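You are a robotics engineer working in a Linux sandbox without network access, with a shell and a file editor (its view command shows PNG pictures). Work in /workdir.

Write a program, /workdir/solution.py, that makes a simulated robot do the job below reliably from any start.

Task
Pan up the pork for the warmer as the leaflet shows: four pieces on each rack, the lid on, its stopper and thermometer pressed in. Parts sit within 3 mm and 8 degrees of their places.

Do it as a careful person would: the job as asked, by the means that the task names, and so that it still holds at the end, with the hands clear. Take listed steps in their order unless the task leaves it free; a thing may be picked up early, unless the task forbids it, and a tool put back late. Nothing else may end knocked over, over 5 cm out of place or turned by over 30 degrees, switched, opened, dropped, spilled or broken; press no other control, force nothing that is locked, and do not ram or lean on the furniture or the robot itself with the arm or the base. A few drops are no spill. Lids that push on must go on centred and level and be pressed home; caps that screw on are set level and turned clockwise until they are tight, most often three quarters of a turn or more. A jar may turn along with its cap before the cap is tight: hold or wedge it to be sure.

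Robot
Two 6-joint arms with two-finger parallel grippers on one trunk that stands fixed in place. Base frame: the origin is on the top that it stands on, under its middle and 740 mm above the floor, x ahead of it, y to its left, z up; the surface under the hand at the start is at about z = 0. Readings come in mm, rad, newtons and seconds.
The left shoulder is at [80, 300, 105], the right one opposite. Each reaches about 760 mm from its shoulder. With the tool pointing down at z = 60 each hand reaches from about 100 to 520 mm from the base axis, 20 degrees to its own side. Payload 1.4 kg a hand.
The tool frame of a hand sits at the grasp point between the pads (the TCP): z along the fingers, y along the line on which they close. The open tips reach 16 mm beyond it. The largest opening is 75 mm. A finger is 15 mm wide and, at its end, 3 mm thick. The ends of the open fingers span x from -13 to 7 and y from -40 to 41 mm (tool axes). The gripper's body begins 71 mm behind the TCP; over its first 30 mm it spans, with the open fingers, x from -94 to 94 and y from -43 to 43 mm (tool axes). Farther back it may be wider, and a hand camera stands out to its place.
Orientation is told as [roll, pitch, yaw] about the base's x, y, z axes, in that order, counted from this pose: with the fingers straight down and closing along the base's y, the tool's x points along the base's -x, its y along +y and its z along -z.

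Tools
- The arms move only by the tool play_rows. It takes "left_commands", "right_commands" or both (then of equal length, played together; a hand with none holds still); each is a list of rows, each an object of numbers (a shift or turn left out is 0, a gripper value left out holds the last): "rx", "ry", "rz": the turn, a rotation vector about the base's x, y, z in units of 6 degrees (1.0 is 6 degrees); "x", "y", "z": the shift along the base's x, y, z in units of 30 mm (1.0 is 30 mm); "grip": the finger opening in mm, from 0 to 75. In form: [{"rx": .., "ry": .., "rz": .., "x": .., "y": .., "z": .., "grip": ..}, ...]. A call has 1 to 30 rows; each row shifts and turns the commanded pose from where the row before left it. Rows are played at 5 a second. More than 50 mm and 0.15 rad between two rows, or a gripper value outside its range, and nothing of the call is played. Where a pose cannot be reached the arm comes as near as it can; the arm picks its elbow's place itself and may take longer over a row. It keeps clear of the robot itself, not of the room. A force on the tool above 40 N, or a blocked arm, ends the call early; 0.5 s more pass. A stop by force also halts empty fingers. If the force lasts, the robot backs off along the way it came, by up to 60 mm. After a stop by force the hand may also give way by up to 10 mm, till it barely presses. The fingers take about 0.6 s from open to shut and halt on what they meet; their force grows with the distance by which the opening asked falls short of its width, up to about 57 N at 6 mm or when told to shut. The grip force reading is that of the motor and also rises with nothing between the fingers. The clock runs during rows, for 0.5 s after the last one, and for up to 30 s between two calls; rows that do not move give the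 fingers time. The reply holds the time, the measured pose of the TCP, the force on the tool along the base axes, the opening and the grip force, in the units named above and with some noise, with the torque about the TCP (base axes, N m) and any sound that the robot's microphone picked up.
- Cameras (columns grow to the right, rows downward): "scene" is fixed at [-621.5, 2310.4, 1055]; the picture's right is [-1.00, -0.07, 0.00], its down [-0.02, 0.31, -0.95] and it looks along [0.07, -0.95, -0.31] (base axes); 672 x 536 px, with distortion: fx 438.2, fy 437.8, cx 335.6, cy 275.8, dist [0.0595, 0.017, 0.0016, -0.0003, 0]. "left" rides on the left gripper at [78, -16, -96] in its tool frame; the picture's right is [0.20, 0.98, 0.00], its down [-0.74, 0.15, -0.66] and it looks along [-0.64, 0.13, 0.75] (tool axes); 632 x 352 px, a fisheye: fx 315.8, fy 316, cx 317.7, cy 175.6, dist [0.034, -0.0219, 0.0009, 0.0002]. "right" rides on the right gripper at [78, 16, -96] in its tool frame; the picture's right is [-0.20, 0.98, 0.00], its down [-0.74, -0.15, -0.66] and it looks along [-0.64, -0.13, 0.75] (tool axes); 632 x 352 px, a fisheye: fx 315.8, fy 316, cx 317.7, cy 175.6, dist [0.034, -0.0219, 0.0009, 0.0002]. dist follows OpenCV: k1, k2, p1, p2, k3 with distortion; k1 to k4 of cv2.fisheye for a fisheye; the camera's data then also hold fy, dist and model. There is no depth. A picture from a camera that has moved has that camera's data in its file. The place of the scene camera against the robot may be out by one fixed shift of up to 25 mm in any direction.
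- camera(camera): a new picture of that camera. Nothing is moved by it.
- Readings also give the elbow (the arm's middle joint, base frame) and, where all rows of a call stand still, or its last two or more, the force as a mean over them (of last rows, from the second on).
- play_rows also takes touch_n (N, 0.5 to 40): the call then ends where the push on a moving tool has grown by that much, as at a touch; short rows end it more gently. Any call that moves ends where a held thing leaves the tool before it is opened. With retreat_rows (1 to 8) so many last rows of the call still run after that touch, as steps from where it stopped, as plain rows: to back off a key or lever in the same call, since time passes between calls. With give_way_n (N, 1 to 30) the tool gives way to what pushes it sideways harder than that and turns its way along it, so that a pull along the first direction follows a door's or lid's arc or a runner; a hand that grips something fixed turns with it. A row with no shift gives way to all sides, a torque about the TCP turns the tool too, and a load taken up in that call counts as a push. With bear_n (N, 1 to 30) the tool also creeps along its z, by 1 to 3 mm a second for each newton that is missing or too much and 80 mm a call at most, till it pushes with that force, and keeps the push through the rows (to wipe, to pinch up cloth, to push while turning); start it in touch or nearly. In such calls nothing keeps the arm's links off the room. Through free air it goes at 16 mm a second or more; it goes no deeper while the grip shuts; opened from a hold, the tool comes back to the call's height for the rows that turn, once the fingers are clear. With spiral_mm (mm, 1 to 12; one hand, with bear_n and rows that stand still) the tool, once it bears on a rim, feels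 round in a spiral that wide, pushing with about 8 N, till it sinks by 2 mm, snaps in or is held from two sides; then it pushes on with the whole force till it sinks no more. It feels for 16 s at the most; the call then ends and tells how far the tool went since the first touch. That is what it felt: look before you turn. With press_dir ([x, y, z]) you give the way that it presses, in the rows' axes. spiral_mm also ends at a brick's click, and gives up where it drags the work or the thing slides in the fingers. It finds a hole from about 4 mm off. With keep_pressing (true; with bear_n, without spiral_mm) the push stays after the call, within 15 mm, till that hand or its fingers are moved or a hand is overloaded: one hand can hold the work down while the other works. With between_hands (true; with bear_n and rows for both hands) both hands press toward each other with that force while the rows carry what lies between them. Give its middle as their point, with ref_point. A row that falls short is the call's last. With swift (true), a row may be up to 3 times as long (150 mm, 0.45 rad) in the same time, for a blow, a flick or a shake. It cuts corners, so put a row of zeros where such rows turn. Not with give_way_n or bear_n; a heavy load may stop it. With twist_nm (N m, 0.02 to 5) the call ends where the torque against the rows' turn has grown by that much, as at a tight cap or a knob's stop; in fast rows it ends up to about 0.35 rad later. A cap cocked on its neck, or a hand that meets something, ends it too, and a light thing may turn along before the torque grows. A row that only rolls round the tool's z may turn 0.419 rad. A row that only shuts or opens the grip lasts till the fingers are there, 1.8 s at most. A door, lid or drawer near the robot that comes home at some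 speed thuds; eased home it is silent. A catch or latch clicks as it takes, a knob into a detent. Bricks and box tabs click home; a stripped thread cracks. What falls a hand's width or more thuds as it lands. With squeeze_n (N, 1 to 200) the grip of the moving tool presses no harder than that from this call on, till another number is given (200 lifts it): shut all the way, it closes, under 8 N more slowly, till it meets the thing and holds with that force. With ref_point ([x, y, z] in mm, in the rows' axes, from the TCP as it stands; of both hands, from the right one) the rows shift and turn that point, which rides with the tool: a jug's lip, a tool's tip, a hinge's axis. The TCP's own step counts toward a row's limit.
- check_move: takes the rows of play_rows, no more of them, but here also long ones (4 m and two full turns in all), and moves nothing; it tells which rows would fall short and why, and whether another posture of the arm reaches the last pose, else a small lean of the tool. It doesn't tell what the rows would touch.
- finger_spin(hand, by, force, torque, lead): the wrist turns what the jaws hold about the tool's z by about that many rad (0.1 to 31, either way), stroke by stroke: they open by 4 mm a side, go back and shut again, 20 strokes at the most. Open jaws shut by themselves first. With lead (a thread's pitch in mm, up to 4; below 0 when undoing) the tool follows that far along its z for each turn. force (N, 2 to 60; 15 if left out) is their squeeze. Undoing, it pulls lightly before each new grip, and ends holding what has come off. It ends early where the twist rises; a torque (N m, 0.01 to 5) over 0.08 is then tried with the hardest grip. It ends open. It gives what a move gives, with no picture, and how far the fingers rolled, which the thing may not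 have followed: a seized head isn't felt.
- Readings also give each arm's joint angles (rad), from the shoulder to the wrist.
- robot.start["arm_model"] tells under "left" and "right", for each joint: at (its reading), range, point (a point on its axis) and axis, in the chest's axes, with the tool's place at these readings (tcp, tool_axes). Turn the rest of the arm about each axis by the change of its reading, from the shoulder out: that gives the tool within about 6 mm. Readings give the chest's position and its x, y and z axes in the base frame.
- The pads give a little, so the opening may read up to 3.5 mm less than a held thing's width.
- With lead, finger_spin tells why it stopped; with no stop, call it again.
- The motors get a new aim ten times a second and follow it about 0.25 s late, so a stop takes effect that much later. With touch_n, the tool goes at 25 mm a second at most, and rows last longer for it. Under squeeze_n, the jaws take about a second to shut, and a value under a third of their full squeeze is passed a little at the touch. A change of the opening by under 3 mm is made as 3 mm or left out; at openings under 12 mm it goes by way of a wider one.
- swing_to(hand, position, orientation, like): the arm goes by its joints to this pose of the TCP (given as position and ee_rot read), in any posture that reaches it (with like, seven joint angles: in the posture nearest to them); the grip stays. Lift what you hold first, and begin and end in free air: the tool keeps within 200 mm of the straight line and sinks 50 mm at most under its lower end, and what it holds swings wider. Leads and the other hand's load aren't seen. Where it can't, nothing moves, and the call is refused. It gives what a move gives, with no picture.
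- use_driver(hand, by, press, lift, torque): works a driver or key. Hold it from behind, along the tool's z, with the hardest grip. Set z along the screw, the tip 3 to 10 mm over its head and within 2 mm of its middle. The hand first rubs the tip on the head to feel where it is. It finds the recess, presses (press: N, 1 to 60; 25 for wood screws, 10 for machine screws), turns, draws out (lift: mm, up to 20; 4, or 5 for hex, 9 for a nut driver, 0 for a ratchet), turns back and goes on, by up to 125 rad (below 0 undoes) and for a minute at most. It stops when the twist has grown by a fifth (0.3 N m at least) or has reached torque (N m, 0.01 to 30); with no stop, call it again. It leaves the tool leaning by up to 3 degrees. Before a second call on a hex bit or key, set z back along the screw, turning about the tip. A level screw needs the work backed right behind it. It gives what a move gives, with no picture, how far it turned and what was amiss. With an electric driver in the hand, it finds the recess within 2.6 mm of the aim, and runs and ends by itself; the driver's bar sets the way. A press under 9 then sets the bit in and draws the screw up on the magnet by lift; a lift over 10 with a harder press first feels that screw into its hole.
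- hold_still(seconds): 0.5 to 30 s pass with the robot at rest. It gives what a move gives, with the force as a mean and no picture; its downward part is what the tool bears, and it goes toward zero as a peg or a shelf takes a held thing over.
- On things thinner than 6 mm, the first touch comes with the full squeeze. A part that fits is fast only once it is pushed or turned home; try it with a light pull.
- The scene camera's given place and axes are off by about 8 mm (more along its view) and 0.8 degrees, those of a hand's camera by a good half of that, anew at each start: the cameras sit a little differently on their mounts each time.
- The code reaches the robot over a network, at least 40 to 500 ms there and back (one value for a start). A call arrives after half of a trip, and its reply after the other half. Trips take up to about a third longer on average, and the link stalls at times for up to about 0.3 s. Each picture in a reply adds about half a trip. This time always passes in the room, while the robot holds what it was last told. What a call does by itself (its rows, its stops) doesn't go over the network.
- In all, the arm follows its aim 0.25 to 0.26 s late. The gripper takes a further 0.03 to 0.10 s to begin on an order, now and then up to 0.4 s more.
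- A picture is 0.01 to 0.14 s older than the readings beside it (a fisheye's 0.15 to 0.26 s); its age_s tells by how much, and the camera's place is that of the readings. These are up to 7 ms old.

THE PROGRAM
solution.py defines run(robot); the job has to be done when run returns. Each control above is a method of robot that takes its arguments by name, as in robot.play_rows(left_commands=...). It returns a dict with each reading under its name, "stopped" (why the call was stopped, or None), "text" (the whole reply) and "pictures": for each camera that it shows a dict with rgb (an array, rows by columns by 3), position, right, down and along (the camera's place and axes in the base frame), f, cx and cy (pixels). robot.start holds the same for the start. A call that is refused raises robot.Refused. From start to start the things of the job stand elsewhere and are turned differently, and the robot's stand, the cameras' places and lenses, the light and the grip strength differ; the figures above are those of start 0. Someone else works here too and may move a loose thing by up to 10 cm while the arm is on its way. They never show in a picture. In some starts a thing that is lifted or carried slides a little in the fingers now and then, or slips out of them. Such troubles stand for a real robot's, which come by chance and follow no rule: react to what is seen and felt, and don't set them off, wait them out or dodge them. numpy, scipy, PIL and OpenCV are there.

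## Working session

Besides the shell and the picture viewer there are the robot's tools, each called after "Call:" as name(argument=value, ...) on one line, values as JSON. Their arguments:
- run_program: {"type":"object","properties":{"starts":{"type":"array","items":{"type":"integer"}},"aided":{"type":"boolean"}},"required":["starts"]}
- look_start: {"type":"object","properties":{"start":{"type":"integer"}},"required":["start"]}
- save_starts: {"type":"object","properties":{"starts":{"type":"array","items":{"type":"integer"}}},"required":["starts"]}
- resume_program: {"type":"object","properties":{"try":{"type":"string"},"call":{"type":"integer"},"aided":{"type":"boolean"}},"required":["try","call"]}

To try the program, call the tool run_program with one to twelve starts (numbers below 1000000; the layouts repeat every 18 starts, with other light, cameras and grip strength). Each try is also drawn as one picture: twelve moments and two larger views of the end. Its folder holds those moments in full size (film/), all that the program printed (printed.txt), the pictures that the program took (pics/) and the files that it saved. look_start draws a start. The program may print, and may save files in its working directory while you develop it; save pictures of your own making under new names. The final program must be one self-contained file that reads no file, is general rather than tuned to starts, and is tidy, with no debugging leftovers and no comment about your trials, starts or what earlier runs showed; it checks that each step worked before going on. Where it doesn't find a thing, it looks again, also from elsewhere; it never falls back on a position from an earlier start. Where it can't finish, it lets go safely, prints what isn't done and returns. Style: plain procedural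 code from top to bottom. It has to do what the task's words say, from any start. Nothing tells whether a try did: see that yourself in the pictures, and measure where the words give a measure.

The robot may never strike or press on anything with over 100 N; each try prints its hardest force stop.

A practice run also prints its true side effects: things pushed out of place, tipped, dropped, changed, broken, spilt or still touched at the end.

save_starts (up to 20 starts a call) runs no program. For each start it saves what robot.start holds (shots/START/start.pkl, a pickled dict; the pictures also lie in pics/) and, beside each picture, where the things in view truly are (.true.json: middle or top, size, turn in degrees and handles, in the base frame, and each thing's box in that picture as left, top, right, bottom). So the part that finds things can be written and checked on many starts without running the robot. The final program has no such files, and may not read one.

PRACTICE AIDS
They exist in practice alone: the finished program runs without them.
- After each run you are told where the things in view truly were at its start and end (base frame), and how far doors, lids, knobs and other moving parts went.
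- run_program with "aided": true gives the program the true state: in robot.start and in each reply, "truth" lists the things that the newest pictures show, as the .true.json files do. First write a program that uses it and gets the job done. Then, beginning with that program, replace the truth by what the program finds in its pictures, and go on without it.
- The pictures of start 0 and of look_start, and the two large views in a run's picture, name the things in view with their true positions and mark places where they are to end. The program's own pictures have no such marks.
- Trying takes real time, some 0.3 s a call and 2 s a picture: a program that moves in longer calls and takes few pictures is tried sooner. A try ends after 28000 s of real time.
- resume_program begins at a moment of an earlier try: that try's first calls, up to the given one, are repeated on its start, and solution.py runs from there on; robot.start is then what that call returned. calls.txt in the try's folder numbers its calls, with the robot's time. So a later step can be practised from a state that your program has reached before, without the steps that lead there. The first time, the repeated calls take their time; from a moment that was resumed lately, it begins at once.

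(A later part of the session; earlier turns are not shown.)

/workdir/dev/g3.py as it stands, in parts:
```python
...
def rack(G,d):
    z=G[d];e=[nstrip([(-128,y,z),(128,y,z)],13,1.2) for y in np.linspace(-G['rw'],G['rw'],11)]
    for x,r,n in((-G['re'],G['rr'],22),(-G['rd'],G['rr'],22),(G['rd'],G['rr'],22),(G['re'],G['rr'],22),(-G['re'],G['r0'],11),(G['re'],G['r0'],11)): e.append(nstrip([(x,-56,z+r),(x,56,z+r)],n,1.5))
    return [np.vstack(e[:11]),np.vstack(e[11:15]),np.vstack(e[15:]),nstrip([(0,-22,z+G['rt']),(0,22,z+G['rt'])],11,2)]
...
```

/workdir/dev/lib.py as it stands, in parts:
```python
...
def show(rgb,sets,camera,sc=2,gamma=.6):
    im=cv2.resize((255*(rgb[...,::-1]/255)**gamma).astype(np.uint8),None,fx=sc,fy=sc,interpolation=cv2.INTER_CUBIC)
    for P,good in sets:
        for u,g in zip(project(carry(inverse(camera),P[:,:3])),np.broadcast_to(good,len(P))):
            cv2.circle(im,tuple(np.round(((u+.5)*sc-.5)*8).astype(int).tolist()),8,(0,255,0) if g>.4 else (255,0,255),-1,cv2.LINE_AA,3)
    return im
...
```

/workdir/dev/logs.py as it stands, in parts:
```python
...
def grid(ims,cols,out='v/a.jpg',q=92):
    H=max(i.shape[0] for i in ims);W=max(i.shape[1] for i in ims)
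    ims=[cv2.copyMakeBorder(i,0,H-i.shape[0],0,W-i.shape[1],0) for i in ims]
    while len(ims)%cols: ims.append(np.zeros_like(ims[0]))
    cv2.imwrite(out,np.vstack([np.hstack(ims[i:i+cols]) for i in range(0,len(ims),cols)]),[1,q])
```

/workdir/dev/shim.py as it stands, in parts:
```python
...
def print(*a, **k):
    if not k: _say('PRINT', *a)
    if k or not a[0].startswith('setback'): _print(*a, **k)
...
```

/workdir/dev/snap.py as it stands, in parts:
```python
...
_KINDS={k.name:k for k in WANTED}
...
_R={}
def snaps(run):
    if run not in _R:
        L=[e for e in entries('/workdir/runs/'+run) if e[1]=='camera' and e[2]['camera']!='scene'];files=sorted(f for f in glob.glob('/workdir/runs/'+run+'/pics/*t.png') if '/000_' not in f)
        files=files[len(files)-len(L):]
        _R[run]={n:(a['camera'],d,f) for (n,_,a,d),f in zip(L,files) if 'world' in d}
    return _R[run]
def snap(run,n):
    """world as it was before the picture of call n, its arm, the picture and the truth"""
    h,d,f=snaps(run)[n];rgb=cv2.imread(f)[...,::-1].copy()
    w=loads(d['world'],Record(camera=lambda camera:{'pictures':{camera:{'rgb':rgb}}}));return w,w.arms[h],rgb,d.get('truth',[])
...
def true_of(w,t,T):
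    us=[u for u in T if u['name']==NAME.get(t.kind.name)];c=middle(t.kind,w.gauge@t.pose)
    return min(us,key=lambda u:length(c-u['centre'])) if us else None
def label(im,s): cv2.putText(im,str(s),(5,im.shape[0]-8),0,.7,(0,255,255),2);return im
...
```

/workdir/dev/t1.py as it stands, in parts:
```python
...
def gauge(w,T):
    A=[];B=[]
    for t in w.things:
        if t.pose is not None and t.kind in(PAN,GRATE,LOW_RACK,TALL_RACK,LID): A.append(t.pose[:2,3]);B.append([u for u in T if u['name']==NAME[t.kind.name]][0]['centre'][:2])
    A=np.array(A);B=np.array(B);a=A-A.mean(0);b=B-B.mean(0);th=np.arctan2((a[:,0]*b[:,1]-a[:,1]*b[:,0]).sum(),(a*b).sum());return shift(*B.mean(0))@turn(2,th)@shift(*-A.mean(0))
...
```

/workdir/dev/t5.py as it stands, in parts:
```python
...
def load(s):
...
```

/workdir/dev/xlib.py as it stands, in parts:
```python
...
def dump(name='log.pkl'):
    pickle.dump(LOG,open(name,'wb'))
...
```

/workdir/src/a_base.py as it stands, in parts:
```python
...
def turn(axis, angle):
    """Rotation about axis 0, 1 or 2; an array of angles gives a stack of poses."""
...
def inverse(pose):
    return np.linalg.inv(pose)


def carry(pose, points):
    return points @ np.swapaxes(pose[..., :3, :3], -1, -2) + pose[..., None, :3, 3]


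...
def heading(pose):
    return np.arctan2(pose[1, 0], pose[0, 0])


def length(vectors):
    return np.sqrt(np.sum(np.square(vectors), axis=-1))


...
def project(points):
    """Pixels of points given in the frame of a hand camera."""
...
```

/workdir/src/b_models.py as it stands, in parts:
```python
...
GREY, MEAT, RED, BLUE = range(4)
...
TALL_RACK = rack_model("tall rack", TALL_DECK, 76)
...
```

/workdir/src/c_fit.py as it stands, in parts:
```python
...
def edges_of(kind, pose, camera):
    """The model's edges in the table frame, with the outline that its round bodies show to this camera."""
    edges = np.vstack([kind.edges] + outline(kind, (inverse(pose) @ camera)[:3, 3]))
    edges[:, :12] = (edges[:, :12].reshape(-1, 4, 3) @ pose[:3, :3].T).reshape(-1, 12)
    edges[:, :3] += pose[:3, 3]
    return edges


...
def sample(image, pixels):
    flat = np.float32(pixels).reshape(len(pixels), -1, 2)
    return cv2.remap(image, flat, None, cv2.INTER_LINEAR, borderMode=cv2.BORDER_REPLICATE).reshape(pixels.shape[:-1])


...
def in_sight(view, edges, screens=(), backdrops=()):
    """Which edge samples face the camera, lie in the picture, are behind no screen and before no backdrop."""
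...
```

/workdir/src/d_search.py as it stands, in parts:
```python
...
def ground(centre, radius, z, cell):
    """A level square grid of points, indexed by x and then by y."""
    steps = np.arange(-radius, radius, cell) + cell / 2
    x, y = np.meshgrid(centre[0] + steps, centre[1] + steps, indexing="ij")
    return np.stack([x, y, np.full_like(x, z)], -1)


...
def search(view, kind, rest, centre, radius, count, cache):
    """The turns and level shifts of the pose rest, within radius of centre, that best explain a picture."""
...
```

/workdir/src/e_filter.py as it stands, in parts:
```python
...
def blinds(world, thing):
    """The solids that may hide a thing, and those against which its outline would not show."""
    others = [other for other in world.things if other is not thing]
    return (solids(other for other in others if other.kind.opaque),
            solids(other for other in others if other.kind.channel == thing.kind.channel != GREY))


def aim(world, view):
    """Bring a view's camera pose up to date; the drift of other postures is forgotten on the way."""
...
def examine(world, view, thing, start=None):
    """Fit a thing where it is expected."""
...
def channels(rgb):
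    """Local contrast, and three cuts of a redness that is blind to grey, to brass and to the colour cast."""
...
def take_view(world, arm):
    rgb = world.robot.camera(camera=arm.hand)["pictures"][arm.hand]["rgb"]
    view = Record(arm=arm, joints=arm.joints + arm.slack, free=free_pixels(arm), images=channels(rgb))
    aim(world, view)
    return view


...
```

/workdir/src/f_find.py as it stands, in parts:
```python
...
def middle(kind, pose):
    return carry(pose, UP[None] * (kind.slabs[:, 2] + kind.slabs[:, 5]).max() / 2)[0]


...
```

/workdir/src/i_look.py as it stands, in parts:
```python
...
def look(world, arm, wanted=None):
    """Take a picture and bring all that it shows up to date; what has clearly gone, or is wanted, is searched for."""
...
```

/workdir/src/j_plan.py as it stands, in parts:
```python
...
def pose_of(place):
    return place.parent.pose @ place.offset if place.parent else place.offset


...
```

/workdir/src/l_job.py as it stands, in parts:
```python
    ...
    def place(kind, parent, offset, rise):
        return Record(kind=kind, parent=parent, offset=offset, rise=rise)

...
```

```bash
cd /workdir; cat > dev/q2.py <<'E'
import sys,re,glob,numpy as np
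for run in sys.argv[1:]:
    L=open(run+'/dev.txt',errors='ignore').read().split('\n')
    for i,l in enumerate(L):
        m=re.search(r'\[(\d+) .*INSPECT pork (\d+) (.*) => err \[([^\]]*)\]',l)
        if m:
            e=np.array(m[4].split(),float)
            if np.hypot(*e[:2])>2.6: print(run[-7:],m[1],m[2],m[3][:24],'=>',e,'placed' if 'TRUE' in l else 'loose',L[i-1].split(']',1)[1][:42])
E
python3 dev/q2.py runs/009_start{0,1,2,4,11,13,14,15}; grep -ac "MEASURE True" runs/009_start*/dev.txt | tr '\n' ' ';  grep -ac "MEASURE False" runs/009_start*/dev.txt | cut -d: -f2| tr '\n' ' '
```

```text
_start0 564 7 err [-101.8  -37.6   -1. => [3.5 1.7 0.2] loose    look por!:1.0/0.00/0 por:0.4/0.76/0 | p
_start0 589 7 err [-80.7 -20.4   0.1]  => [ 1.5  3.1 -0.3] loose    look por!:1.0/0.01/0 por:0.8/0.63/2 | p
_start0 631 7 err [-9.4  0.7  0. ] yaw => [-3.8  0.4  0. ] loose    MEASURE True [  4.  -2. 240.]
_start1 295 9 err [-3.2 -0.5 -0.2] yaw => [-2.9 -0.8 -0.2] placed    MEASURE True [ -3.   2. 213.]
_start1 356 14 err [ 3.1 -0.8  0.5] yaw => [ 3.3 -1.7  0.4] loose    MEASURE True [ -3.   5. 258.]
_start1 387 13 err [-2.7 -1.7  0.8] yaw => [-2.7 -1.7  0.8] loose    MEASURE False [ -3. -12. 206.]
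_start1 450 10 err [ 1.5 -0.2 -1.9] yaw => [-0.4 -2.6 -1.8] loose    MEASURE True [  6.   5. 241.]
_start1 481 10 err [-1.1 -1.8  0. ] yaw => [-1.  -2.8  0. ] loose    MEASURE True [ -3.   4. 217.]
_start1 520 8 err [30.8 -1.5 -0.4] yaw => [ 5.3 -1.6 -0.4] loose    MEASURE False [ 27.   2. 206.]
_start1 546 8 err [10.6  0.2  0. ] yaw => [ 2.9 -0.9  0. ] loose    MEASURE True [  9.   1. 240.]
_start1 578 8 err [-3.1 -1.6 -0.3] yaw => [-3.1 -1.6 -0.3] placed    MEASURE False [  6.  -2. 235.]
_start1 580 10 err [-3.4 -0.  -0.4] yaw => [-2.9 -1.3 -0.4] placed    MEASURE True [  2.   2. 238.]
_start1 584 14 err [ 3.  -0.4 -0.1] yaw => [ 3.7  0.3 -0.1] placed    MEASURE True [  5.   3. 255.]
_start2 493 14 err [ 5.4 -1.   0. ] yaw => [ 5.4 -1.   0. ] placed    MEASURE False [  5.   6. 239.]
_start4 435 9 err [ 7.4 -0.8  0.1] yaw => [ 7.4 -0.8  0.1] placed    MEASURE False [  5.   6. 243.]
start11 375 9 err [-2.  -1.7 -1. ] yaw => [-2.4 -1.3 -1.1] loose    MEASURE True [ 75.   4. 242.]
start11 412 9 err [ 0.4 -2.2 -0.2] yaw => [ 2.8 -2.2 -0.1] loose    MEASURE True [ -1.   5. 235.]
start11 511 12 err [-0.4 -2.3  0.1] yaw => [ 1.3 -2.5  0.4] loose    MEASURE True [ 74. -10. 240.]
start11 537 12 err [4.4 1.6 0. ] yaw -0 => [ 3.5 -0.7  0. ] loose    MEASURE True [ 10.   7. 211.]
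start13 464 10 err [-8.6  0.6 -1.6] yaw => [-2.9 -0.1 -2.6] loose    MEASURE True [-15.   1. 218.]
start13 644 9 err [ 3.5 -1.  -4.6] yaw => [ 3.4 -0.7 -4.6] placed    MEASURE True [-10.  -5. 236.]
start13 665 9 err [ 3.6 -0.6 -3.6] yaw => [ 2.7 -1.2 -3.6] placed    MEASURE True [ -4.  -1. 243.]
start13 676 10 err [-11.6   0.9   0.6]  => [-1.7  2.5 -1. ] placed    MEASURE True [-16.  -3. 260.]
start13 686 8 err [ 2.7 -4.8  4.5] yaw => [ 2.6 -4.8  4.5] placed    MEASURE False [  2.  -4. 238.]
start13 743 10 err [-1.3  2.3 -1. ] yaw => [-1.3  2.3 -1. ] placed    MEASURE False [ -6.   1. 251.]
start13 771 8 err [-4.9  0.2  2.1] yaw => [-2.8 -0.5  2.1] placed    MEASURE True [  8.  -2. 241.]
start13 802 9 err [ 2.3  0.1 -2.5] yaw => [ 2.5  1.1 -2.5] placed    MEASURE True [  2.  -2. 249.]
start13 828 10 err [-3.6 -0.4  0.8] yaw => [-3.6 -0.4  0.8] placed    MEASURE False [  8.  -1. 244.]
start13 865 9 err [-6.  -1.1 -1.9] yaw => [-5.9 -1.1 -1.9] placed    MEASURE False [-10.  -0. 218.]
start14 406 8 err [ 0.9 -2.1 -0.8] yaw => [ 0.3 -2.9 -1.1] loose    MEASURE True [ 93.   3. 194.]
start14 467 11 err [-2.5  0.8 -0. ] yaw => [-2.1  2.6 -0.4] loose    MEASURE True [-61.  -5. 240.]
start14 559 8 err [10.3  1.5  0.9] yaw => [ 3.6  1.4 -4.7] placed    MEASURE True [ 25.  -0. 219.]
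start14 614 8 err [ 8.7 -1.  -2.1] yaw => [ 3.2 -0.9 -3.3] placed    MEASURE True [ -0.  -6. 222.]
start14 623 8 err [ 3.3 -0.9 -3.3] yaw => [ 2.7 -1.1 -3.4] placed    MEASURE True [ -6.   2. 257.]
start14 681 9 err [-1.2  1.1  0.1] yaw => [-0.2  3.5  0.1] placed    MEASURE True [ -1.  -6. 238.]
start14 709 12 err [5.2 0.  0.5] yaw -1 => [4.7 0.7 0.5] placed    MEASURE True [ -1.   2. 229.]
start15 200 9 err [ 5.2 -2.4  0.1] yaw => [ 2.5 -1.7  0.1] placed    MEASURE True [  2.   6. 238.]
start15 202 11 err [ 5.5 -3.3 -0.1] yaw => [ 4.  -1.9 -0.1] placed    MEASURE True [ -2.  -7. 232.]
start15 225 11 err [ 4.9 -2.3 -0.2] yaw => [ 4.3 -2.  -0.2] placed    MEASURE True [ -7.  -4. 225.]
start15 227 13 err [ 3.5 -1.2 -0.2] yaw => [ 3.9 -2.9 -0.2] placed    MEASURE True [ -6.  -6. 241.]
start15 229 14 err [ 1.1 -2.   0.2] yaw => [ 3.  -2.4  0.2] placed    MEASURE True [  6.   8. 222.]
start15 290 7 err [-3.1 -2.7 -1.5] yaw => [-1.7 -2.6 -1.9] loose    MEASURE True [ -4.   2. 256.]
start15 321 8 err [-1.2  1.9 -0.6] yaw => [-2.2  1.6 -0.8] loose    MEASURE True [  2.  -5. 253.]
start15 341 8 err [-2.7 -1.1  0. ] yaw => [-2.8 -0.2  0. ] loose    MEASURE True [  8.   2. 208.]
start15 395 10 err [-8.8 -0.2 -1. ] yaw => [-3.6 -0.9 -3.2] loose    MEASURE True [-11.   1. 200.]
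start15 427 7 err [ 2.8 -2.7 -0.1] yaw => [ 2.6 -1.7 -0.1] placed    MEASURE True [ -5.  -4. 221.]
start15 429 8 err [-6.7  0.9  0.2] yaw => [-5.5  1.4  0.2] placed    MEASURE True [ -5.   5. 221.]
start15 431 10 err [-4.   0.1  0.4] yaw => [-4.6 -0.3  0.4] placed    MEASURE True [  0.   2. 232.]
runs/009_start0/dev.txt:36 runs/009_start1/dev.txt:20 runs/009_start10/dev.txt:17 runs/009_start11/dev.txt:24 runs/009_start13/dev.txt:32 runs/009_start14/dev.txt:30 runs/009_start15/dev.txt:17 runs/009_start2/dev.txt:20 runs/009_start3/dev.txt:24 runs/009_start4/dev.txt:18 runs/009_start5/dev.txt:26 runs/009_start8/dev.txt:22 3 5 0 0 7 2 2 1 1 1 0 2 
```

```bash
cd /workdir; cat > dev/q3.py <<'E'
import sys; sys.path.insert(0,'dev')
from snap import *
ims=[]
for a in sys.argv[1:]:
    s,n,i=a.split(':');run='009_start'+s if '_' not in s else s;w,arm,rgb,T=snap(run,int(n));t=w.things[int(i)];v=look(w,arm,t);aim(w,v)
    u=true_of(w,t,T);g=ground((0,0),70,18,.35)[:,60:-60];px=project(carry(inverse(v.camera)@t.pose,g))
    im=np.stack([sample(np.float32(rgb[...,c]),px) for c in(2,1,0)],-1);im=(255*(im/255)**.7).astype(np.uint8).copy();m=sample(v.images[MEAT],px)>.5
    cv2.drawContours(im,cv2.findContours(np.uint8(m),cv2.RETR_LIST,cv2.CHAIN_APPROX_NONE)[0],-1,(0,255,0),1)
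    c=carry(inverse(w.gauge@t.pose),np.array([u['centre']]))[0];P=lambda x,y:(int((y+70)/.35-60),int((x+70)/.35))
    cv2.rectangle(im,P(c[0]-50.5,c[1]-22),P(c[0]+50.5,c[1]+22),(255,255,0),1);ims.append(label(im,a))
grid(ims,6)
E
python3 dev/q3.py 2:493:14 4:435:9 14:709:12 15:429:8 15:227:13 1:584:14 15:431:10 14:614:8 1:578:8 15:225:11 14:681:9 1:295:9
```

```text
(no output)
```

View /workdir/v/a.jpg

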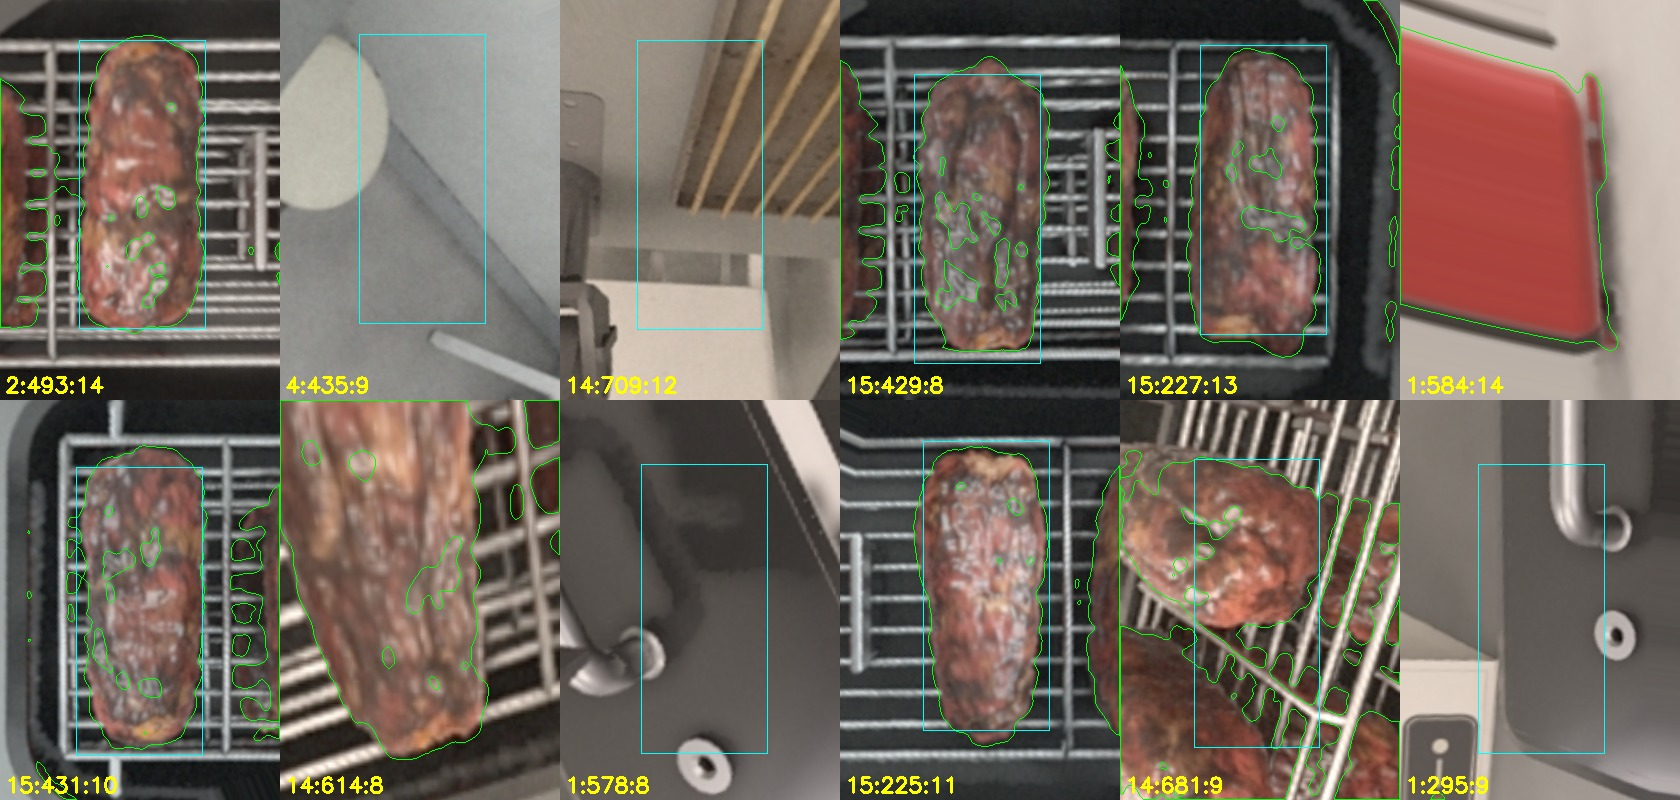

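```bash
cd /workdir; ls runs/009_start4/pics | grep png | sed -n '1,6p;$p' | tr '\n' ' '; ls runs/009_start4/pics | grep -c png; grep -c camera runs/009_start4/calls.txt; ls runs/009_start4/pics | grep '^1[0-9][0-9][0-9]_' | head -3; cat dev/logs.py
```

```text
000_left.png 000_right.png 000_scene.png 004_right.png 006_right.png 009_right.png 999_left.png 385
382
1001_left.json
1001_left.png
1003_left.json
import pickle,glob,numpy as np,cv2,os,json
np.set_printoptions(precision=2,suppress=True,linewidth=200)
def entries(run):
    f=open(run+'/log.pkl','rb');out=[]
    while True:
        try: out.append(pickle.load(f))
        except Exception: return out
def shots(run):
    """camera shots of a logged run: dicts with hand, joints, opening, rgb, truth"""
    out=[];L=entries(run);files=sorted(f for f in glob.glob(run+'/pics/*t.png') if '/000_' not in f);k=0
    for n,name,args,d in L:
        if 'left_position' in d: prev=d
        if name=='camera':
            h=args['camera']
            if h=='scene': continue
            out.append(dict(hand=h,joints=np.delete(prev[h+'_joint angles'],2),opening=prev[h+'_grip_width'],rgb=cv2.imread(files[k])[...,::-1].copy(),truth=d.get('truth',[]),n=n,file=files[k],prev=prev));k+=1
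    return out
def truth(run):
    """union of all true things seen early in the run"""
    T=[]
    for n,name,args,d in entries(run):
        for t in d.get('truth',[]):
            if not any(t['name']==u['name'] and (t['name']!='pork piece' or np.hypot(*(np.array(t['centre'][:2])-u['centre'][:2]))<25) for u in T): T.append(t)
    return T
def grid(ims,cols,out='v/a.jpg',q=92):
    H=max(i.shape[0] for i in ims);W=max(i.shape[1] for i in ims)
    ims=[cv2.copyMakeBorder(i,0,H-i.shape[0],0,W-i.shape[1],0) for i in ims]
    while len(ims)%cols: ims.append(np.zeros_like(ims[0]))
    cv2.imwrite(out,np.vstack([np.hstack(ims[i:i+cols]) for i in range(0,len(ims),cols)]),[1,q])
```

```bash
cd /workdir; sed -i "s|files=sorted(f for f in glob.glob(run+'/pics/\*t.png') if '/000_' not in f)|files=pics(run)|" dev/logs.py; sed -i "s|files=sorted(f for f in glob.glob('/workdir/runs/'+run+'/pics/\*t.png') if '/000_' not in f)|files=pics('/workdir/runs/'+run)|" dev/snap.py; cat >> dev/logs.py <<'E'
def pics(run): return sorted((f for f in glob.glob(run+'/pics/*t.png') if '/000_' not in f),key=lambda f:int(os.path.basename(f).split('_')[0]))
E
cat > dev/q4.py <<'E'
# cache of rectified crops of placed pork at inspections, with the truth relative to the rack
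import sys,re; sys.path.insert(0,'dev')
from snap import *
import snap as S
out=[]
for s in sys.argv[2:]:
    run='009_start'+s
    for l in open(f'runs/{run}/dev.txt',errors='ignore'):
        m=re.search(r'\[(\d+) .*INSPECT pork (\d+).*TRUE off \[([^\]]*)\] z \[([\d.]+), ([\d.]+)\] yaw (\S+) tilt (\d+)',l)
        if not m or int(m[7])>2: continue
        n=int(m[1])
        if n not in snaps(run): continue
        w,arm,rgb,T=snap(run,n);t=w.things[int(m[2])]
        if not t.place: continue
        v=look(w,arm,t);aim(w,v);rack=t.place.parent
        u=true_of(w,rack,T)
        if u is None: continue
        e=turn(2,-heading(rack.pose))[:3,:3]@(middle(rack.kind,w.gauge@rack.pose)-u['centre'])
        if abs(e[1])>6: continue
        f=examine(w,v,rack)
        out.append(dict(key=f'{s}:{n}:{m[2]}',rgb=rgb,camera=v.camera,pose=t.pose,place=pose_of(t.place),true=np.array(m[3].split(),float),yaw=float(m[6]),rack=rack.pose,tall=rack.kind is TALL_RACK,rackfit=(f.score,f.share),rackerr=e))
    S._R.clear()
pickle.dump(out,open(f'/tmp/porkcrops{sys.argv[1]}.pkl','wb'));print(len(out))
E
(OMP_NUM_THREADS=1 python3 dev/q4.py a 0 1 2 3 4 5 & OMP_NUM_THREADS=1 python3 dev/q4.py b 8 10 11 13 14 15; wait)
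cat > dev/q5.py <<'E'
import sys; sys.path.insert(0,'dev')
from snap import *
D=sum((pickle.load(open(f'/tmp/porkcrops{k}.pkl','rb')) for k in 'ab'),[]);R=[]
for d in D:
    im=channels(d['rgb'])[MEAT];grid_=ground((0,0),64,18,.5)[:,68:-68]
    meat=sample(im,project(carry(inverse(d['camera'])@d['pose'],grid_)))>.5
    labels=cv2.connectedComponents(cv2.morphologyEx(np.uint8(meat),cv2.MORPH_OPEN,np.ones((5,5))))[1]
    spots=grid_[labels==np.bincount(labels[labels>0],minlength=2).argmax()][:,:2];c=(spots.min(0)+spots.max(0))/2
    off=(turn(2,np.pi/2)@inverse(d['place'])@d['pose']@np.r_[c,0,1])[:2];pri=(turn(2,np.pi/2)@inverse(d['place'])@d['pose'])[:2,3]
    R.append([*(off-d['true']),*np.ptp(spots,axis=0)])
    print(d['key'],'T' if d['tall'] else 'L',(off-d['true']).round(1),np.ptp(spots,axis=0),'rack %.2f %.2f'%d['rackfit'],d['rackerr'][:2].round(1),end=' || ' if len(R)%2 else '\n')
R=np.array(R);print();print(R.mean(0),R.std(0))
E
python3 dev/q5.py
```

```text
49
41
0:165:13 L [-2.3 -0.7] [104.5  47.5] rack 0.73 0.33 [-0.3 -0.2] || 0:249:8 L [-0.6  0.9] [105.5  47. ] rack 0.77 0.47 [ 1.5 -0.5]
0:251:11 L [0.1 1.7] [106.  45.] rack 0.85 0.53 [ 1.  -0.3] || 0:253:12 L [0.4 0.5] [104.   43.5] rack 0.83 0.55 [ 0.9 -0.2]
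0:255:13 L [-0.6  0.9] [105.5  45.5] rack 0.84 0.40 [ 0.1 -0. ] || 0:278:13 L [-0.6  1.4] [106.  46.] rack 0.87 0.33 [0.3 0.7]
0:305:13 L [-0.9  0.8] [107.  46.] rack 0.71 0.29 [0.6 1.3] || 0:332:11 L [0.5 1.6] [106.  45.] rack 0.86 0.53 [1.2 0.2]
0:399:9 T [-0.8  0.4] [103.5  49.5] rack 0.86 0.53 [-0.9 -1.1] || 1:217:7 L [-0.5  0. ] [105.5  46.5] rack 0.82 0.38 [-0.1 -0.6]
1:242:7 L [-1.2  0.8] [106.   47.5] rack 0.72 0.37 [-0.  -0.6] || 1:267:7 L [-0.4  0.8] [106.5  46. ] rack 0.85 0.47 [-0.  -1.3]
1:269:9 L [ 0.5 -0.5] [104.5  45.5] rack 0.87 0.36 [ 0.1 -1.6] || 1:295:9 L [ 0.4 -0.6] [105.5  45.5] rack 0.86 0.25 [ 0.6 -2.1]
1:297:11 L [-1.4 -0.6] [103.  44.] rack 0.90 0.42 [ 0.5 -2.3] || 1:318:11 L [-1.1 -0.6] [104.5  44. ] rack 0.88 0.43 [ 0.5 -2. ]
1:320:12 L [1.1 2.1] [103.5  48. ] rack 0.83 0.29 [ 0.7 -2. ] || 1:578:8 T [-0.2  0.5] [106.  52.] rack 0.86 0.30 [ 2.1 -2.5]
1:580:10 T [-0.1 -0.1] [105.  47.] rack 0.90 0.43 [ 1.9 -2.5] || 1:584:14 T [-1.2 -1.5] [105.5  45. ] rack 0.83 0.39 [ 1.6 -2.6]
2:195:7 L [0.1 0.2] [105.   46.5] rack 0.85 0.46 [-0.2  0.5] || 2:197:8 L [ 0.5 -1.2] [105.5  47.5] rack 0.83 0.44 [-0.1  0.3]
2:257:8 L [ 0.2 -1.9] [105.   47.5] rack 0.78 0.29 [ 0.2 -1.6] || 2:259:10 L [ 0.  -1.6] [104.5  46.5] rack 0.86 0.45 [-0.1 -1.7]
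2:261:13 L [-0.4 -1. ] [104.  45.] rack 0.86 0.33 [-0.2 -1.6] || 2:284:13 L [-1.1 -0.6] [105.  44.] rack 0.91 0.37 [-0.1 -1.2]
2:375:11 T [1.5 1.2] [104.5  46.5] rack 0.85 0.72 [-0.4 -0.4] || 2:489:9 T [ 1.5 -0.7] [104.5  49. ] rack 0.82 0.29 [ 0.4 -0.6]
2:491:12 T [-0.6  2.1] [107.   46.5] rack 0.85 0.41 [-0.2 -0.4] || 2:493:14 T [4.8 0.3] [103.5  52.5] rack 0.84 0.38 [-0.3 -0.4]
3:265:7 L [-1.1  0.8] [105.  47.] rack 0.87 0.40 [ 0.9 -0.5] || 3:267:9 L [ 0.1 -1.3] [106.  46.] rack 0.82 0.43 [ 0.9 -0.3]
3:294:9 L [-0.7 -0.2] [106.   46.5] rack 0.86 0.47 [0.8 0.3] || 3:296:12 L [-1.9 -0.5] [104.  47.] rack 0.81 0.36 [0.6 0.7]
3:323:12 L [-1.9 -0.3] [103.  47.] rack 0.84 0.36 [0.7 1.1] || 3:347:12 L [ 0.3 -0.9] [103.   44.5] rack 0.86 0.29 [1.  2.7]
3:349:13 L [0.6 2. ] [106.   46.5] rack 0.84 0.33 [1.1 3.1] || 4:186:11 L [0.2 0.2] [104.   44.5] rack 0.79 0.45 [-0.4 -0.7]
4:188:12 L [1.5 0.6] [105.   46.5] rack 0.86 0.36 [-0.2 -0.7] || 4:190:13 L [ 0.2 -0.6] [104.5  47. ] rack 0.83 0.36 [-0.5 -1.1]
4:192:14 L [0.6 0.1] [105.5  46. ] rack 0.82 0.31 [-0.6 -0.8] || 4:431:7 T [ 1.  -1.3] [106.   48.5] rack 0.83 0.34 [ 0.3 -0.1]
4:433:8 T [-1.6 -1.6] [106.5  51. ] rack 0.86 0.40 [ 0. -0.] || 4:435:9 T [-0.8  0.6] [104.   53.5] rack 0.83 0.30 [0.2 0. ]
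4:437:10 T [-1.1 -1.4] [105.5  47.5] rack 0.79 0.38 [-0.1 -0.2] || 5:239:7 L [ 0.3 -0. ] [102.5  46.5] rack 0.84 0.31 [-0.8  0.9]
5:241:8 L [-0.8  0.5] [104.5  46.5] rack 0.71 0.37 [-1.  1.] || 5:243:11 L [-0.7  0.8] [104.  44.] rack 0.83 0.38 [-1.1  1.1]
5:245:13 L [ 0.2 -0.7] [106.  46.] rack 0.78 0.45 [-0.7  1.2] || 8:190:7 L [0.9 0.8] [104.5  44. ] rack 0.87 0.34 [0.2 0. ]
8:192:8 L [-0.7 -2.4] [105.  44.] rack 0.82 0.50 [-0.3 -0.3] || 8:194:11 L [-1.4  1. ] [104.   47.5] rack 0.79 0.49 [-0.  -0.4]
8:196:14 L [0.  0.2] [105.  46.] rack 0.84 0.30 [ 0.2 -0.4] || 11:202:8 L [-1.1  1. ] [103.5  46.5] rack 0.69 0.38 [-0.3 -0.6]
11:226:8 L [-0.5  0.7] [104.5  47. ] rack 0.83 0.41 [ 0.5 -1.2] || 11:251:8 L [-0.1 -0.3] [103.   46.5] rack 0.81 0.51 [ 1.1 -0.9]
11:274:8 L [-0.5  1. ] [103.5  47. ] rack 0.83 0.51 [ 1.7 -0.9] || 11:276:11 L [0.1 0.2] [105.  46.] rack 0.74 0.42 [ 1.6 -1. ]
11:278:13 L [0.  0.5] [106.5  46.5] rack 0.88 0.43 [ 1.4 -0.7] || 11:280:14 L [-0.   0.1] [103.5  45.5] rack 0.88 0.37 [ 1.1 -0.7]
11:565:7 T [-1.1 -1.2] [105.   49.5] rack 0.79 0.30 [-1.2 -0.2] || 11:567:9 T [0.9 2. ] [105.5  45.5] rack 0.72 0.37 [-1.4 -0.1]
11:569:10 T [1.6 1.1] [105.  50.] rack 0.87 0.52 [-1.4 -0. ] || 11:571:12 T [-0.3  0.5] [102.  44.] rack 0.85 0.51 [-1.5  0. ]
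11:599:12 T [0.9 0.4] [104.5  44.5] rack 0.84 0.40 [-1.5 -0.2] || 14:287:7 L [-0.1  1.1] [107.   46.5] rack 0.74 0.32 [1.8 0.1]
14:289:10 L [-0.6  0.5] [106.5  46.5] rack 0.84 0.48 [ 1.8 -0.6] || 14:291:13 L [0.3 0.1] [105.  47.] rack 0.81 0.41 [ 1.7 -0.7]
14:293:14 L [0.2 0.8] [106.   45.5] rack 0.85 0.41 [ 1.7 -0.7] || 14:528:8 T [0.6 1.9] [103.  48.] rack 0.88 0.23 [-0.7  0.2]
14:532:8 T [0.3 0.8] [102.   46.5] rack 0.82 0.34 [-0.7  0.5] || 14:541:8 T [-0.1  1.1] [105.5  47. ] rack 0.87 0.37 [-1.   0.5]
14:550:8 T [3.5 0.3] [104.  53.] rack 0.85 0.33 [-1.1  0.3] || 14:559:8 T [-0.1  2.7] [105.5  45.5] rack 0.78 0.39 [-1.2  0.6]
14:614:8 T [1.5 2. ] [104.   47.5] rack 0.77 0.36 [-1.   0.6] || 14:623:8 T [2.  1.7] [105.  48.] rack 0.82 0.39 [-0.9  1. ]
14:679:8 T [0.6 1.2] [104.5  45.5] rack 0.90 0.26 [-1.1  0.8] || 14:681:9 T [-3.1 -0.6] [105.  48.] rack 0.88 0.40 [-1.2  0.7]
14:705:9 T [-0.5 -1. ] [107.   44.5] rack 0.87 0.36 [-0.7  0.7] || 14:707:11 T [-2.7 -0.2] [105.   55.5] rack 0.86 0.40 [-0.6  0.5]
14:709:12 T [0.1 3.9] [107.  44.] rack 0.75 0.32 [-0.9  0.5] || 15:200:9 L [ 0.8 -0.2] [104.5  46. ] rack 0.87 0.47 [0.4 0.2]
15:202:11 L [2.1 6.7] [103.5  47.5] rack 0.89 0.33 [1. 2.] || 15:225:11 L [2.3 7.1] [104.5  47. ] rack 0.87 0.35 [1.7 2.6]
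15:227:13 L [3.7 8.4] [107.5  46.5] rack 0.86 0.30 [1.8 2.9] || 15:229:14 L [3.2 4.5] [106.   45.5] rack 0.81 0.40 [1.4 2.9]
15:427:7 T [-0.4 -0.3] [105.  44.] rack 0.82 0.42 [-1.1 -2.3] || 15:429:8 T [-0.2 -2.7] [102.5  47. ] rack 0.84 0.33 [-1.5 -2.5]
15:431:10 T [ 2.  -2.2] [105.5  48. ] rack 0.90 0.33 [-1.3 -2.8] || 15:433:12 T [0.  0.7] [107.   45.5] rack 0.90 0.47 [-1.6 -2.5]

[  0.07   0.5  104.9   46.72] [1.29 1.78 1.21 2.16]
```

```bash
cd /workdir; cat > dev/q6.py <<'E'
import sys,re,numpy as np
for run in sys.argv[1:]:
    kind=None;out=''
    for l in open(run+'/dev.txt',errors='ignore'):
        m=re.search(r'\[(\d+) .*PLAN \w+ (\w+) .*lean (\d+) tilt (\S+)',l)
        if m: kind=m[2];lean=m[3];first=True
        m=re.search(r'\[(\d+) .*held (\w+) \[([^\]]*)\] \[([^\]]*)\] err \[([^\]]*)\] yaw (\S+) tilt (\d+)/(\d+)',l)
        if m and kind=='pork':
            d=np.array((m[3]+' '+m[4]).split(),float);e=np.array(m[5].split(),float)
            if abs(d).max()>0 or abs(e).max()>4 or int(m[8])>6 or m[2]=='False':
                out+=f"{' |' if first else ''} {m[1]}{'' if m[2]=='True' else 'F'}{'S' if abs(d).max()>0 else ''} L{lean} e({e[0]:.0f},{e[2]:.0f}) t{m[7]}/{m[8]}";first=False
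    print(run[-7:],out)
E
python3 dev/q6.py runs/009_start{0,1,2,3,4,10,13,14,15}
```

```text
_start0  | 151S L10 e(-2,-2) t26/1 | 382 L33 e(-1,-5) t1/3 385S L33 e(-1,-13) t15/2 | 519F L10 e(2,-1) t0/0 522F L10 e(2,-0) t0/1 | 615S L46 e(-8,-7) t6/1 619 L46 e(-9,-7) t1/6 | 884 L50 e(-2,-5) t0/2
_start1  | 146S L40 e(3,-2) t2/1 | 171S L9 e(-0,-15) t2/1 | 368 L41 e(6,-1) t2/2 | 400 L20 e(-2,1) t1/122 403 L20 e(-2,-0) t0/123 | 432 L10 e(-2,-2) t1/124 435 L10 e(-2,-3) t0/124 | 464F L8 e(-2,-2) t0/2 466F L8 e(-1,-2) t1/3 | 531S L46 e(10,-2) t2/1 534 L46 e(10,-2) t0/2
_start2  | 179 L18 e(-1,-2) t2/11 182 L18 e(-1,-2) t0/9 | 211 L22 e(4,3) t0/3 215 L22 e(5,3) t0/3 | 420S L10 e(5,-2) t13/0
_start3  | 88S L1 e(-1,-12) t16/0 96 L1 e(4,-11) t1/15 98 L1 e(4,-10) t0/16 | 308S L20 e(-10,-9) t6/1 | 332 L20 e(-4,-0) t1/1 | 533 L20 e(-5,2) t3/4 | 590 L20 e(7,-3) t3/1 593F L20 e(8,-3) t4/2 | 615S L1 e(-2,-15) t2/0 618 L1 e(-2,-15) t0/2 | 706S L20 e(-8,-10) t7/3 709F L20 e(-8,-10) t4/1
_start4  | 278F L10 e(-1,0) t0/0 | 331S L10 e(1,-12) t7/1 334F L10 e(1,-12) t0/8 | 357S L1 e(4,-12) t11/1 361 L1 e(1,-12) t0/10 | 386F L10 e(1,-0) t1/1 389F L10 e(1,-1) t0/0 | 416S L14 e(5,-8) t3/2
start10  | 116S L26 e(-8,-5) t10/5 120 L26 e(-6,-5) t0/5 | 144S L0 e(-0,-14) t7/1 148 L0 e(2,-15) t0/7 | 374F L30 e(2,-1) t0/1 | 400 L40 e(-3,0) t2/24 403 L40 e(-3,0) t0/22 | 464S L20 e(-4,-13) t8/1 468F L20 e(-7,-12) t1/9
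start13  | 85 L3 e(2,-5) t1/26 88 L3 e(2,-4) t0/27 | 149S L20 e(2,-8) t13/1 | 176F L9 e(-0,-1) t0/1 | 201S L10 e(-4,-8) t6/1 | 275S L0 e(4,-11) t12/0 | 534F L1 e(-1,0) t1/1 537F L1 e(-0,-0) t0/1 | 559S L20 e(1,-7) t20/2 563 L20 e(-2,-8) t2/20 | 591S L9 e(-7,-13) t25/2 595 L9 e(1,-14) t0/23 | 653 L10 e(4,-6) t2/5 | 700S L40 e(-4,-6) t4/5 | 785F L40 e(-3,2) t3/7 | 813 L22 e(-2,1) t3/7 | 844F L40 e(-1,1) t3/7 | 877 L1 e(-7,-1) t3/5 | 896 L40 e(2,-1) t4/7
start14  | 114 L20 e(-0,-4) t1/2 117 L20 e(0,-5) t1/3 | 244S L0 e(-1,-11) t14/3 248 L0 e(-3,-10) t0/11 | 334F L29 e(4,0) t1/1 337F L29 e(4,-1) t0/1 | 415 L7 e(-0,-0) t1/7 418S L7 e(-2,-8) t12/8 | 447S L10 e(4,-7) t21/1 452 L10 e(1,-8) t0/21 | 480 L14 e(-3,-0) t1/8 483 L14 e(-2,-0) t0/8 | 570 L25 e(1,-5) t1/5 574 L25 e(1,-4) t0/5 | 596S L20 e(3,-8) t18/1 600 L20 e(1,-8) t0/19 | 666F L10 e(2,-0) t0/0
start15  | 120 L6 e(3,-5) t1/25 123 L6 e(2,-5) t0/26 | 213 L10 e(5,0) t0/0 | 355S L10 e(-7,-13) t9/1 | 380 L25 e(-3,-4) t0/5 | 410 L11 e(-6,-4) t1/0 413S L11 e(-4,-13) t1/0
```

```bash
cd /workdir; cat > dev/q7.py <<'E'
import sys,re,numpy as np
for want in sys.argv[1].split(','):
  for run in sys.argv[2:]:
    kind=None;out='';k=0
    for l in open(run+'/dev.txt',errors='ignore'):
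        m=re.search(r'\[(\d+) .*PLAN \w+ (\w+) .*lean (\d+) tilt (\S+)',l)
        if m: kind=m[2];lean=m[3];first=True
        m=re.search(r'\[(\d+) .*held (\w+) \[([^\]]*)\] \[([^\]]*)\] err \[([^\]]*)\] yaw (\S+) tilt (\d+)/(\d+)',l)
        if m and kind==want and k<8:
            d=np.array((m[3]+' '+m[4]).split(),float);e=np.array(m[5].split(),float);k+=1
            out+=f"{' | '+m[1]+' L'+lean if first else ''} {'' if m[2]=='True' else 'F'}d({d[0]:.0f},{d[2]:.0f},{d[4]:.0f})e({e[0]:.0f},{e[1]:.0f},{e[2]:.0f})t{m[7]}/{m[8]}";first=False
    if out: print(want,run[-2:],out)
E
python3 dev/q7.py stopper,thermometer,lid runs/009_start{1,2,3,4,5,8,11,14,15}
```

```text
stopper t1  | 634 L39 d(-1,1,1)e(3,-4,0)t2/1 d(1,-0,0)e(1,-4,-2)t1/2
stopper t2  | 564 L33 d(-0,1,-0)e(-0,-0,0)t2/3 d(-0,-0,-0)e(-0,0,-0)t1/2 | 590 L28 d(-0,0,-0)e(1,-2,-0)t1/2 d(0,-0,0)e(0,-1,-0)t1/2 d(-0,0,0)e(1,-1,-1)t0/1 | 615 L28 d(0,0,0)e(1,-1,-1)t0/1 d(0,-0,0)e(1,-3,-0)t1/1 d(-0,0,-0)e(2,-2,-1)t1/0
stopper t4  | 485 L44 d(0,2,1)e(2,-1,-1)t2/1 d(0,-0,0)e(1,-1,-0)t0/2 | 510 L28 d(-0,1,-1)e(-2,1,1)t1/1 d(0,-0,0)e(-1,1,1)t1/1 d(-0,0,0)e(-2,0,1)t0/1 | 537 L25 d(0,1,-0)e(1,1,-0)t0/1 d(0,-0,1)e(1,1,2)t1/2 d(0,-0,1)e(-0,1,0)t1/1
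stopper t5  | 751 L45 d(-0,1,2)e(3,-3,-1)t2/0 d(0,-0,1)e(2,-3,-1)t2/1 | 774 L32 d(-0,1,-1)e(0,2,1)t0/3 d(1,-0,1)e(0,1,1)t2/2 d(-0,0,-1)e(1,0,0)t6/7 d(1,-0,2)e(-0,2,0)t9/10 d(-0,0,0)e(1,3,1)t0/1 | 810 L24 d(0,0,1)e(2,1,0)t2/1
stopper 11  | 670 L20 d(1,1,1)e(-3,-2,0)t1/0 d(1,-1,2)e(-2,-1,1)t3/1
stopper 14  | 758 L40 d(-3,0,0)e(0,-2,-2)t2/1 d(0,-0,0)e(-0,-1,-1)t2/1 | 781 L28 d(0,0,-0)e(-1,-1,-0)t1/2 d(0,-0,0)e(-2,-1,-1)t1/2 d(-0,0,-0)e(-0,-0,-0)t1/1 | 810 L24 d(-0,0,-1)e(0,-2,-0)t1/1 d(0,-0,1)e(0,-0,-0)t1/2 d(-0,0,-1)e(0,-2,-0)t1/1
stopper 15  | 480 L32 d(-4,-0,-2)e(1,-5,-2)t2/2 d(2,3,15)e(-0,-9,-6)t15/2 | 506 L24 d(-0,0,-0)e(3,-1,2)t1/2 d(-0,0,-0)e(2,-1,1)t0/2 d(0,-0,2)e(3,-2,1)t2/2
thermometer t1  | 667 L36 Fd(0,0,0)e(1,3,0)t1/0 Fd(0,0,0)e(1,1,0)t0/1 Fd(0,0,0)e(-6,3,-3)t6/3 d(-8,3,-13)e(2,2,-1)t13/12 d(2,-2,4)e(-2,2,-2)t7/7 d(-2,1,-3)e(1,3,-2)t4/4 Fd(0,0,0)e(8,0,-15)t12/76 Fd(0,0,0)e(11,3,-12)t1/64
thermometer 11  | 711 L29 d(1,-0,1)e(-2,1,1)t1/1 d(0,-0,-0)e(-2,1,-0)t1/0
lid t1  | 599 L39 d(-3,2,-3)e(-2,-2,-1)t8/7 Fd(0,0,0)e(0,-3,-1)t0/1
lid t2  | 508 L46 d(1,-0,-0)e(-1,-0,-2)t4/3 d(-0,0,-0)e(-1,-1,-1)t0/1 | 534 L45 d(0,3,-0)e(-2,-0,-2)t1/0
lid t4  | 452 L28 d(1,0,0)e(2,0,0)t1/1 d(0,-0,0)e(1,0,0)t1/1
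lid t5  | 690 L28 d(-2,3,-1)e(-1,2,-4)t2/1 d(0,0,0)e(-1,2,-3)t0/2 | 719 L29 d(-1,3,-0)e(-1,1,-2)t1/1
lid t8  | 549 L39 d(1,3,-0)e(0,2,0)t5/5 d(-0,0,-0)e(1,2,1)t1/1 | 583 L32 d(-0,2,-0)e(-2,2,0)t2/2 d(0,-0,0)e(-0,2,0)t0/1 | 618 L34 d(-0,0,0)e(-1,1,-0)t1/2 d(-0,0,0)e(-1,1,-1)t1/1 | 656 L34 Fd(0,0,0)e(1,-1,0)t1/1 Fd(0,0,0)e(2,-1,0)t0/1
lid 11  | 611 L49 d(-1,2,-1)e(-4,-1,0)t2/2 d(-0,0,0)e(-4,-2,-1)t0/0 | 641 L28 d(-2,3,-1)e(-2,0,-2)t2/1
lid 14  | 725 L31 d(-0,2,-1)e(-1,-1,-0)t2/2 d(-0,0,-0)e(-2,0,-0)t0/0
lid 15  | 448 L28 d(0,1,-0)e(4,3,0)t1/1 d(0,0,0)e(3,3,2)t0/0
```

```bash
cd /workdir; for s in 0 1 5 8 11 13 14 3; do grep -a -B2 "RECOVER.*not seen" runs/009_start$s/dev.txt | grep -a " look " | sed -E 's/(gra|low|pan|hol|lea|sto|the)!?:[^ ]* //g; s/yaw.*tilt/t/' | sed "s/^/$s /" | cut -c1-150 | head -6; done
```

```text
0 [544 1122s]   look lid:0.2/0.59/4 por!:0.4/0.12/4 por:0.6/0.60/1 | pork True err [-63.   -4.6  -0.9] t 0/0
0 [558 1164s]   look lid:0.2/0.73/1 por!:0.3/0.07/1 por:0.6/0.46/1 | pork True err [-101.8  -37.6   -1.4] t 0/0
0 [572 1206s]   look lid!:0.2/0.04/7 por!:0.6/0.00/0 | pork False err [ 1.4  0.4 -0.1] t 0/0
0 [583 1237s]   look lid:0.2/0.51/15 por!:0.4/0.29/2 por:0.5/0.59/1 | pork True err [-80.7 -20.4   0.1] t 0/0
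0 [597 1279s]   look lid:0.2/0.65/1 por!:0.4/0.19/1 por:0.5/0.69/0 | pork True err [-70.4   5.9  -0.1] t 0/0
0 [705 1536s]   look tal:0.4/0.79/4 por!:0.6/0.26/11 por:0.5/0.46/2 por:0.3/0.48/2 | pork False err [-0.9  0.1  0.9] t 0/0
1 [515 788s]   look lid!:0.6/0.24/6 por!:0.4/0.39/2 por:0.5/0.41/0 | pork True err [30.8 -1.5 -0.4] t 0/0
5 [269 470s]   look tal!:0.9/0.43/2 lid!:0.4/0.37/2 tal:0.8/0.46/1 | tall rack True err [ 1.9 22.3 -0.4] t 0/0
5 [306 530s]   look tal!:0.9/0.60/81 lid!:0.3/0.36/1 por:0.3/0.52/1 | tall rack False err [ 0.9  9.9 -2.1] t 0/4
5 [587 972s]   look tal!:0.2/0.29/2 lid!:0.4/0.35/0 por:0.5/0.58/1 por:0.5/0.58/3 por!:0.5/0.23/7 por:0.4/0.48/2 | pork True err [-21.1 -12.5  -8.2] t
8 [203 422s]   look tal!:0.9/0.44/4 lid:0.4/0.58/4 tal:0.7/0.47/2 | tall rack True err [ 1.8 36.8 -0.4] t 0/0
8 [329 669s]   look lid!:0.5/0.16/8 por!:0.9/0.26/1 | pork False err [ 0.1 -1.5 -1.5] t 0/0
8 [338 691s]   look lid!:0.5/0.16/6 por!:0.6/0.25/3 | pork False err [ 0.9  1.  -1.4] t 0/0
8 [501 991s]   look tal!:0.2/0.28/6 lid!:0.7/0.34/0 por!:0.5/0.15/3 | pork False err [ 0.6 -1.3 -0.9] t 0/4
8 [640 1264s]   look lid!:0.5/0.75/38 | lid False err [-2.2 -0.6 -8.3] t 4/7
8 [741 1441s]   look lid!:0.5/0.19/13 | lid False err [-5.8  3.2 -7. ] t 0/7
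11 [477 909s]   look tal:0.2/0.88/2 por:1.0/0.55/11 por:1.0/0.54/4 | pork True err [-4.6 -1.6 -1.2] t 0/0
13 [460 755s]   look por!:0.9/0.39/14 por:1.0/0.42/5 por:0.9/0.49/10 | pork True err [-8.6  0.6 -1.6] t 1/0
13 [672 1101s]   look tal!:0.2/0.27/8 por:0.4/0.64/1 por!:0.5/0.30/3 por:0.7/0.43/13 por:0.7/0.51/7 | pork True err [-11.6   0.9   0.6] t 1/4
13 [682 1121s]   look tal!:0.2/0.17/11 lid:0.5/0.43/1 por:0.5/0.41/19 por:0.3/0.48/1 por!:0.2/0.35/5 por!:0.6/0.32/5 | pork False err [ 2.7 -4.8  4.5]
13 [739 1210s]   look tal:0.3/0.46/12 por:0.5/0.59/5 por:0.5/0.62/1 por!:0.6/0.26/8 | pork False err [-1.3  2.3 -1. ] t 1/4
13 [861 1411s]   look tal!:0.2/0.45/2 lid:0.3/0.50/1 por!:0.7/0.38/6 por:0.2/0.72/2 por!:0.3/0.37/1 por:0.7/0.45/7 | pork True err [-6.  -1.1 -1.9] t 
14 [537 1067s]   look tal:0.2/0.65/4 lid:0.4/0.53/1 por!:0.6/0.24/2 por:0.3/0.48/2 por:0.5/0.53/2 por:0.2/0.69/1 por:0.3/0.62/0 | pork True err [38.9 
14 [546 1085s]   look tal:0.2/0.62/1 por!:0.6/0.34/3 por:0.3/0.46/3 por:0.4/0.57/1 por:0.3/0.74/1 por:0.3/0.64/0 | pork True err [37.3  2.1  1.2] t 4/
14 [555 1103s]   look tal:0.2/0.66/1 por!:0.5/0.38/2 por:0.3/0.60/3 por:0.4/0.58/1 por:0.4/0.79/2 por:0.5/0.50/2 | pork True err [10.3  1.5  0.9] t 10
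14 [619 1230s]   look tal:0.2/0.52/4 lid:0.5/0.45/0 por!:0.5/0.25/4 por:0.3/0.54/2 por:0.4/0.64/3 por:0.2/0.79/1 | pork False err [ 3.3 -0.9 -3.3] t 1
3 [356 564s]   look tal!:0.9/0.44/8 lid:0.2/0.48/2 tal:0.8/0.46/4 | tall rack True err [ 0.8  6.6 -0.5] t 0/0
```

```bash
cd /workdir; cat > dev/q8.py <<'E'
# pictures with the expected outline of a kind before the look
import sys; sys.path.insert(0,'dev')
from snap import *
from snap import _KINDS
ims=[];k=_KINDS[sys.argv[1].replace('_',' ')]
for a in sys.argv[2:]:
    s,n=a.split(':');run='009_start'+s if '_' not in s else s;w,arm,rgb,T=snap(run,int(n));v=take_view(w,arm);sets=[]
    for t in w.things:
        if t.kind is k and t.pose is not None and length(t.pose[:3,3]-v.camera[:3,3])<400:
            E=edges_of(k,t.pose,v.camera);sets.append((E,in_sight(v,E,*blinds(w,t))))
    ims.append(label(show(rgb,sets,v.camera,1),a))
grid(ims,3)
E
python3 dev/q8.py pork 0:541 0:544 0:572 8:329 1:515 11:477 13:460 14:537 8:501
```

```text
(no output)
```

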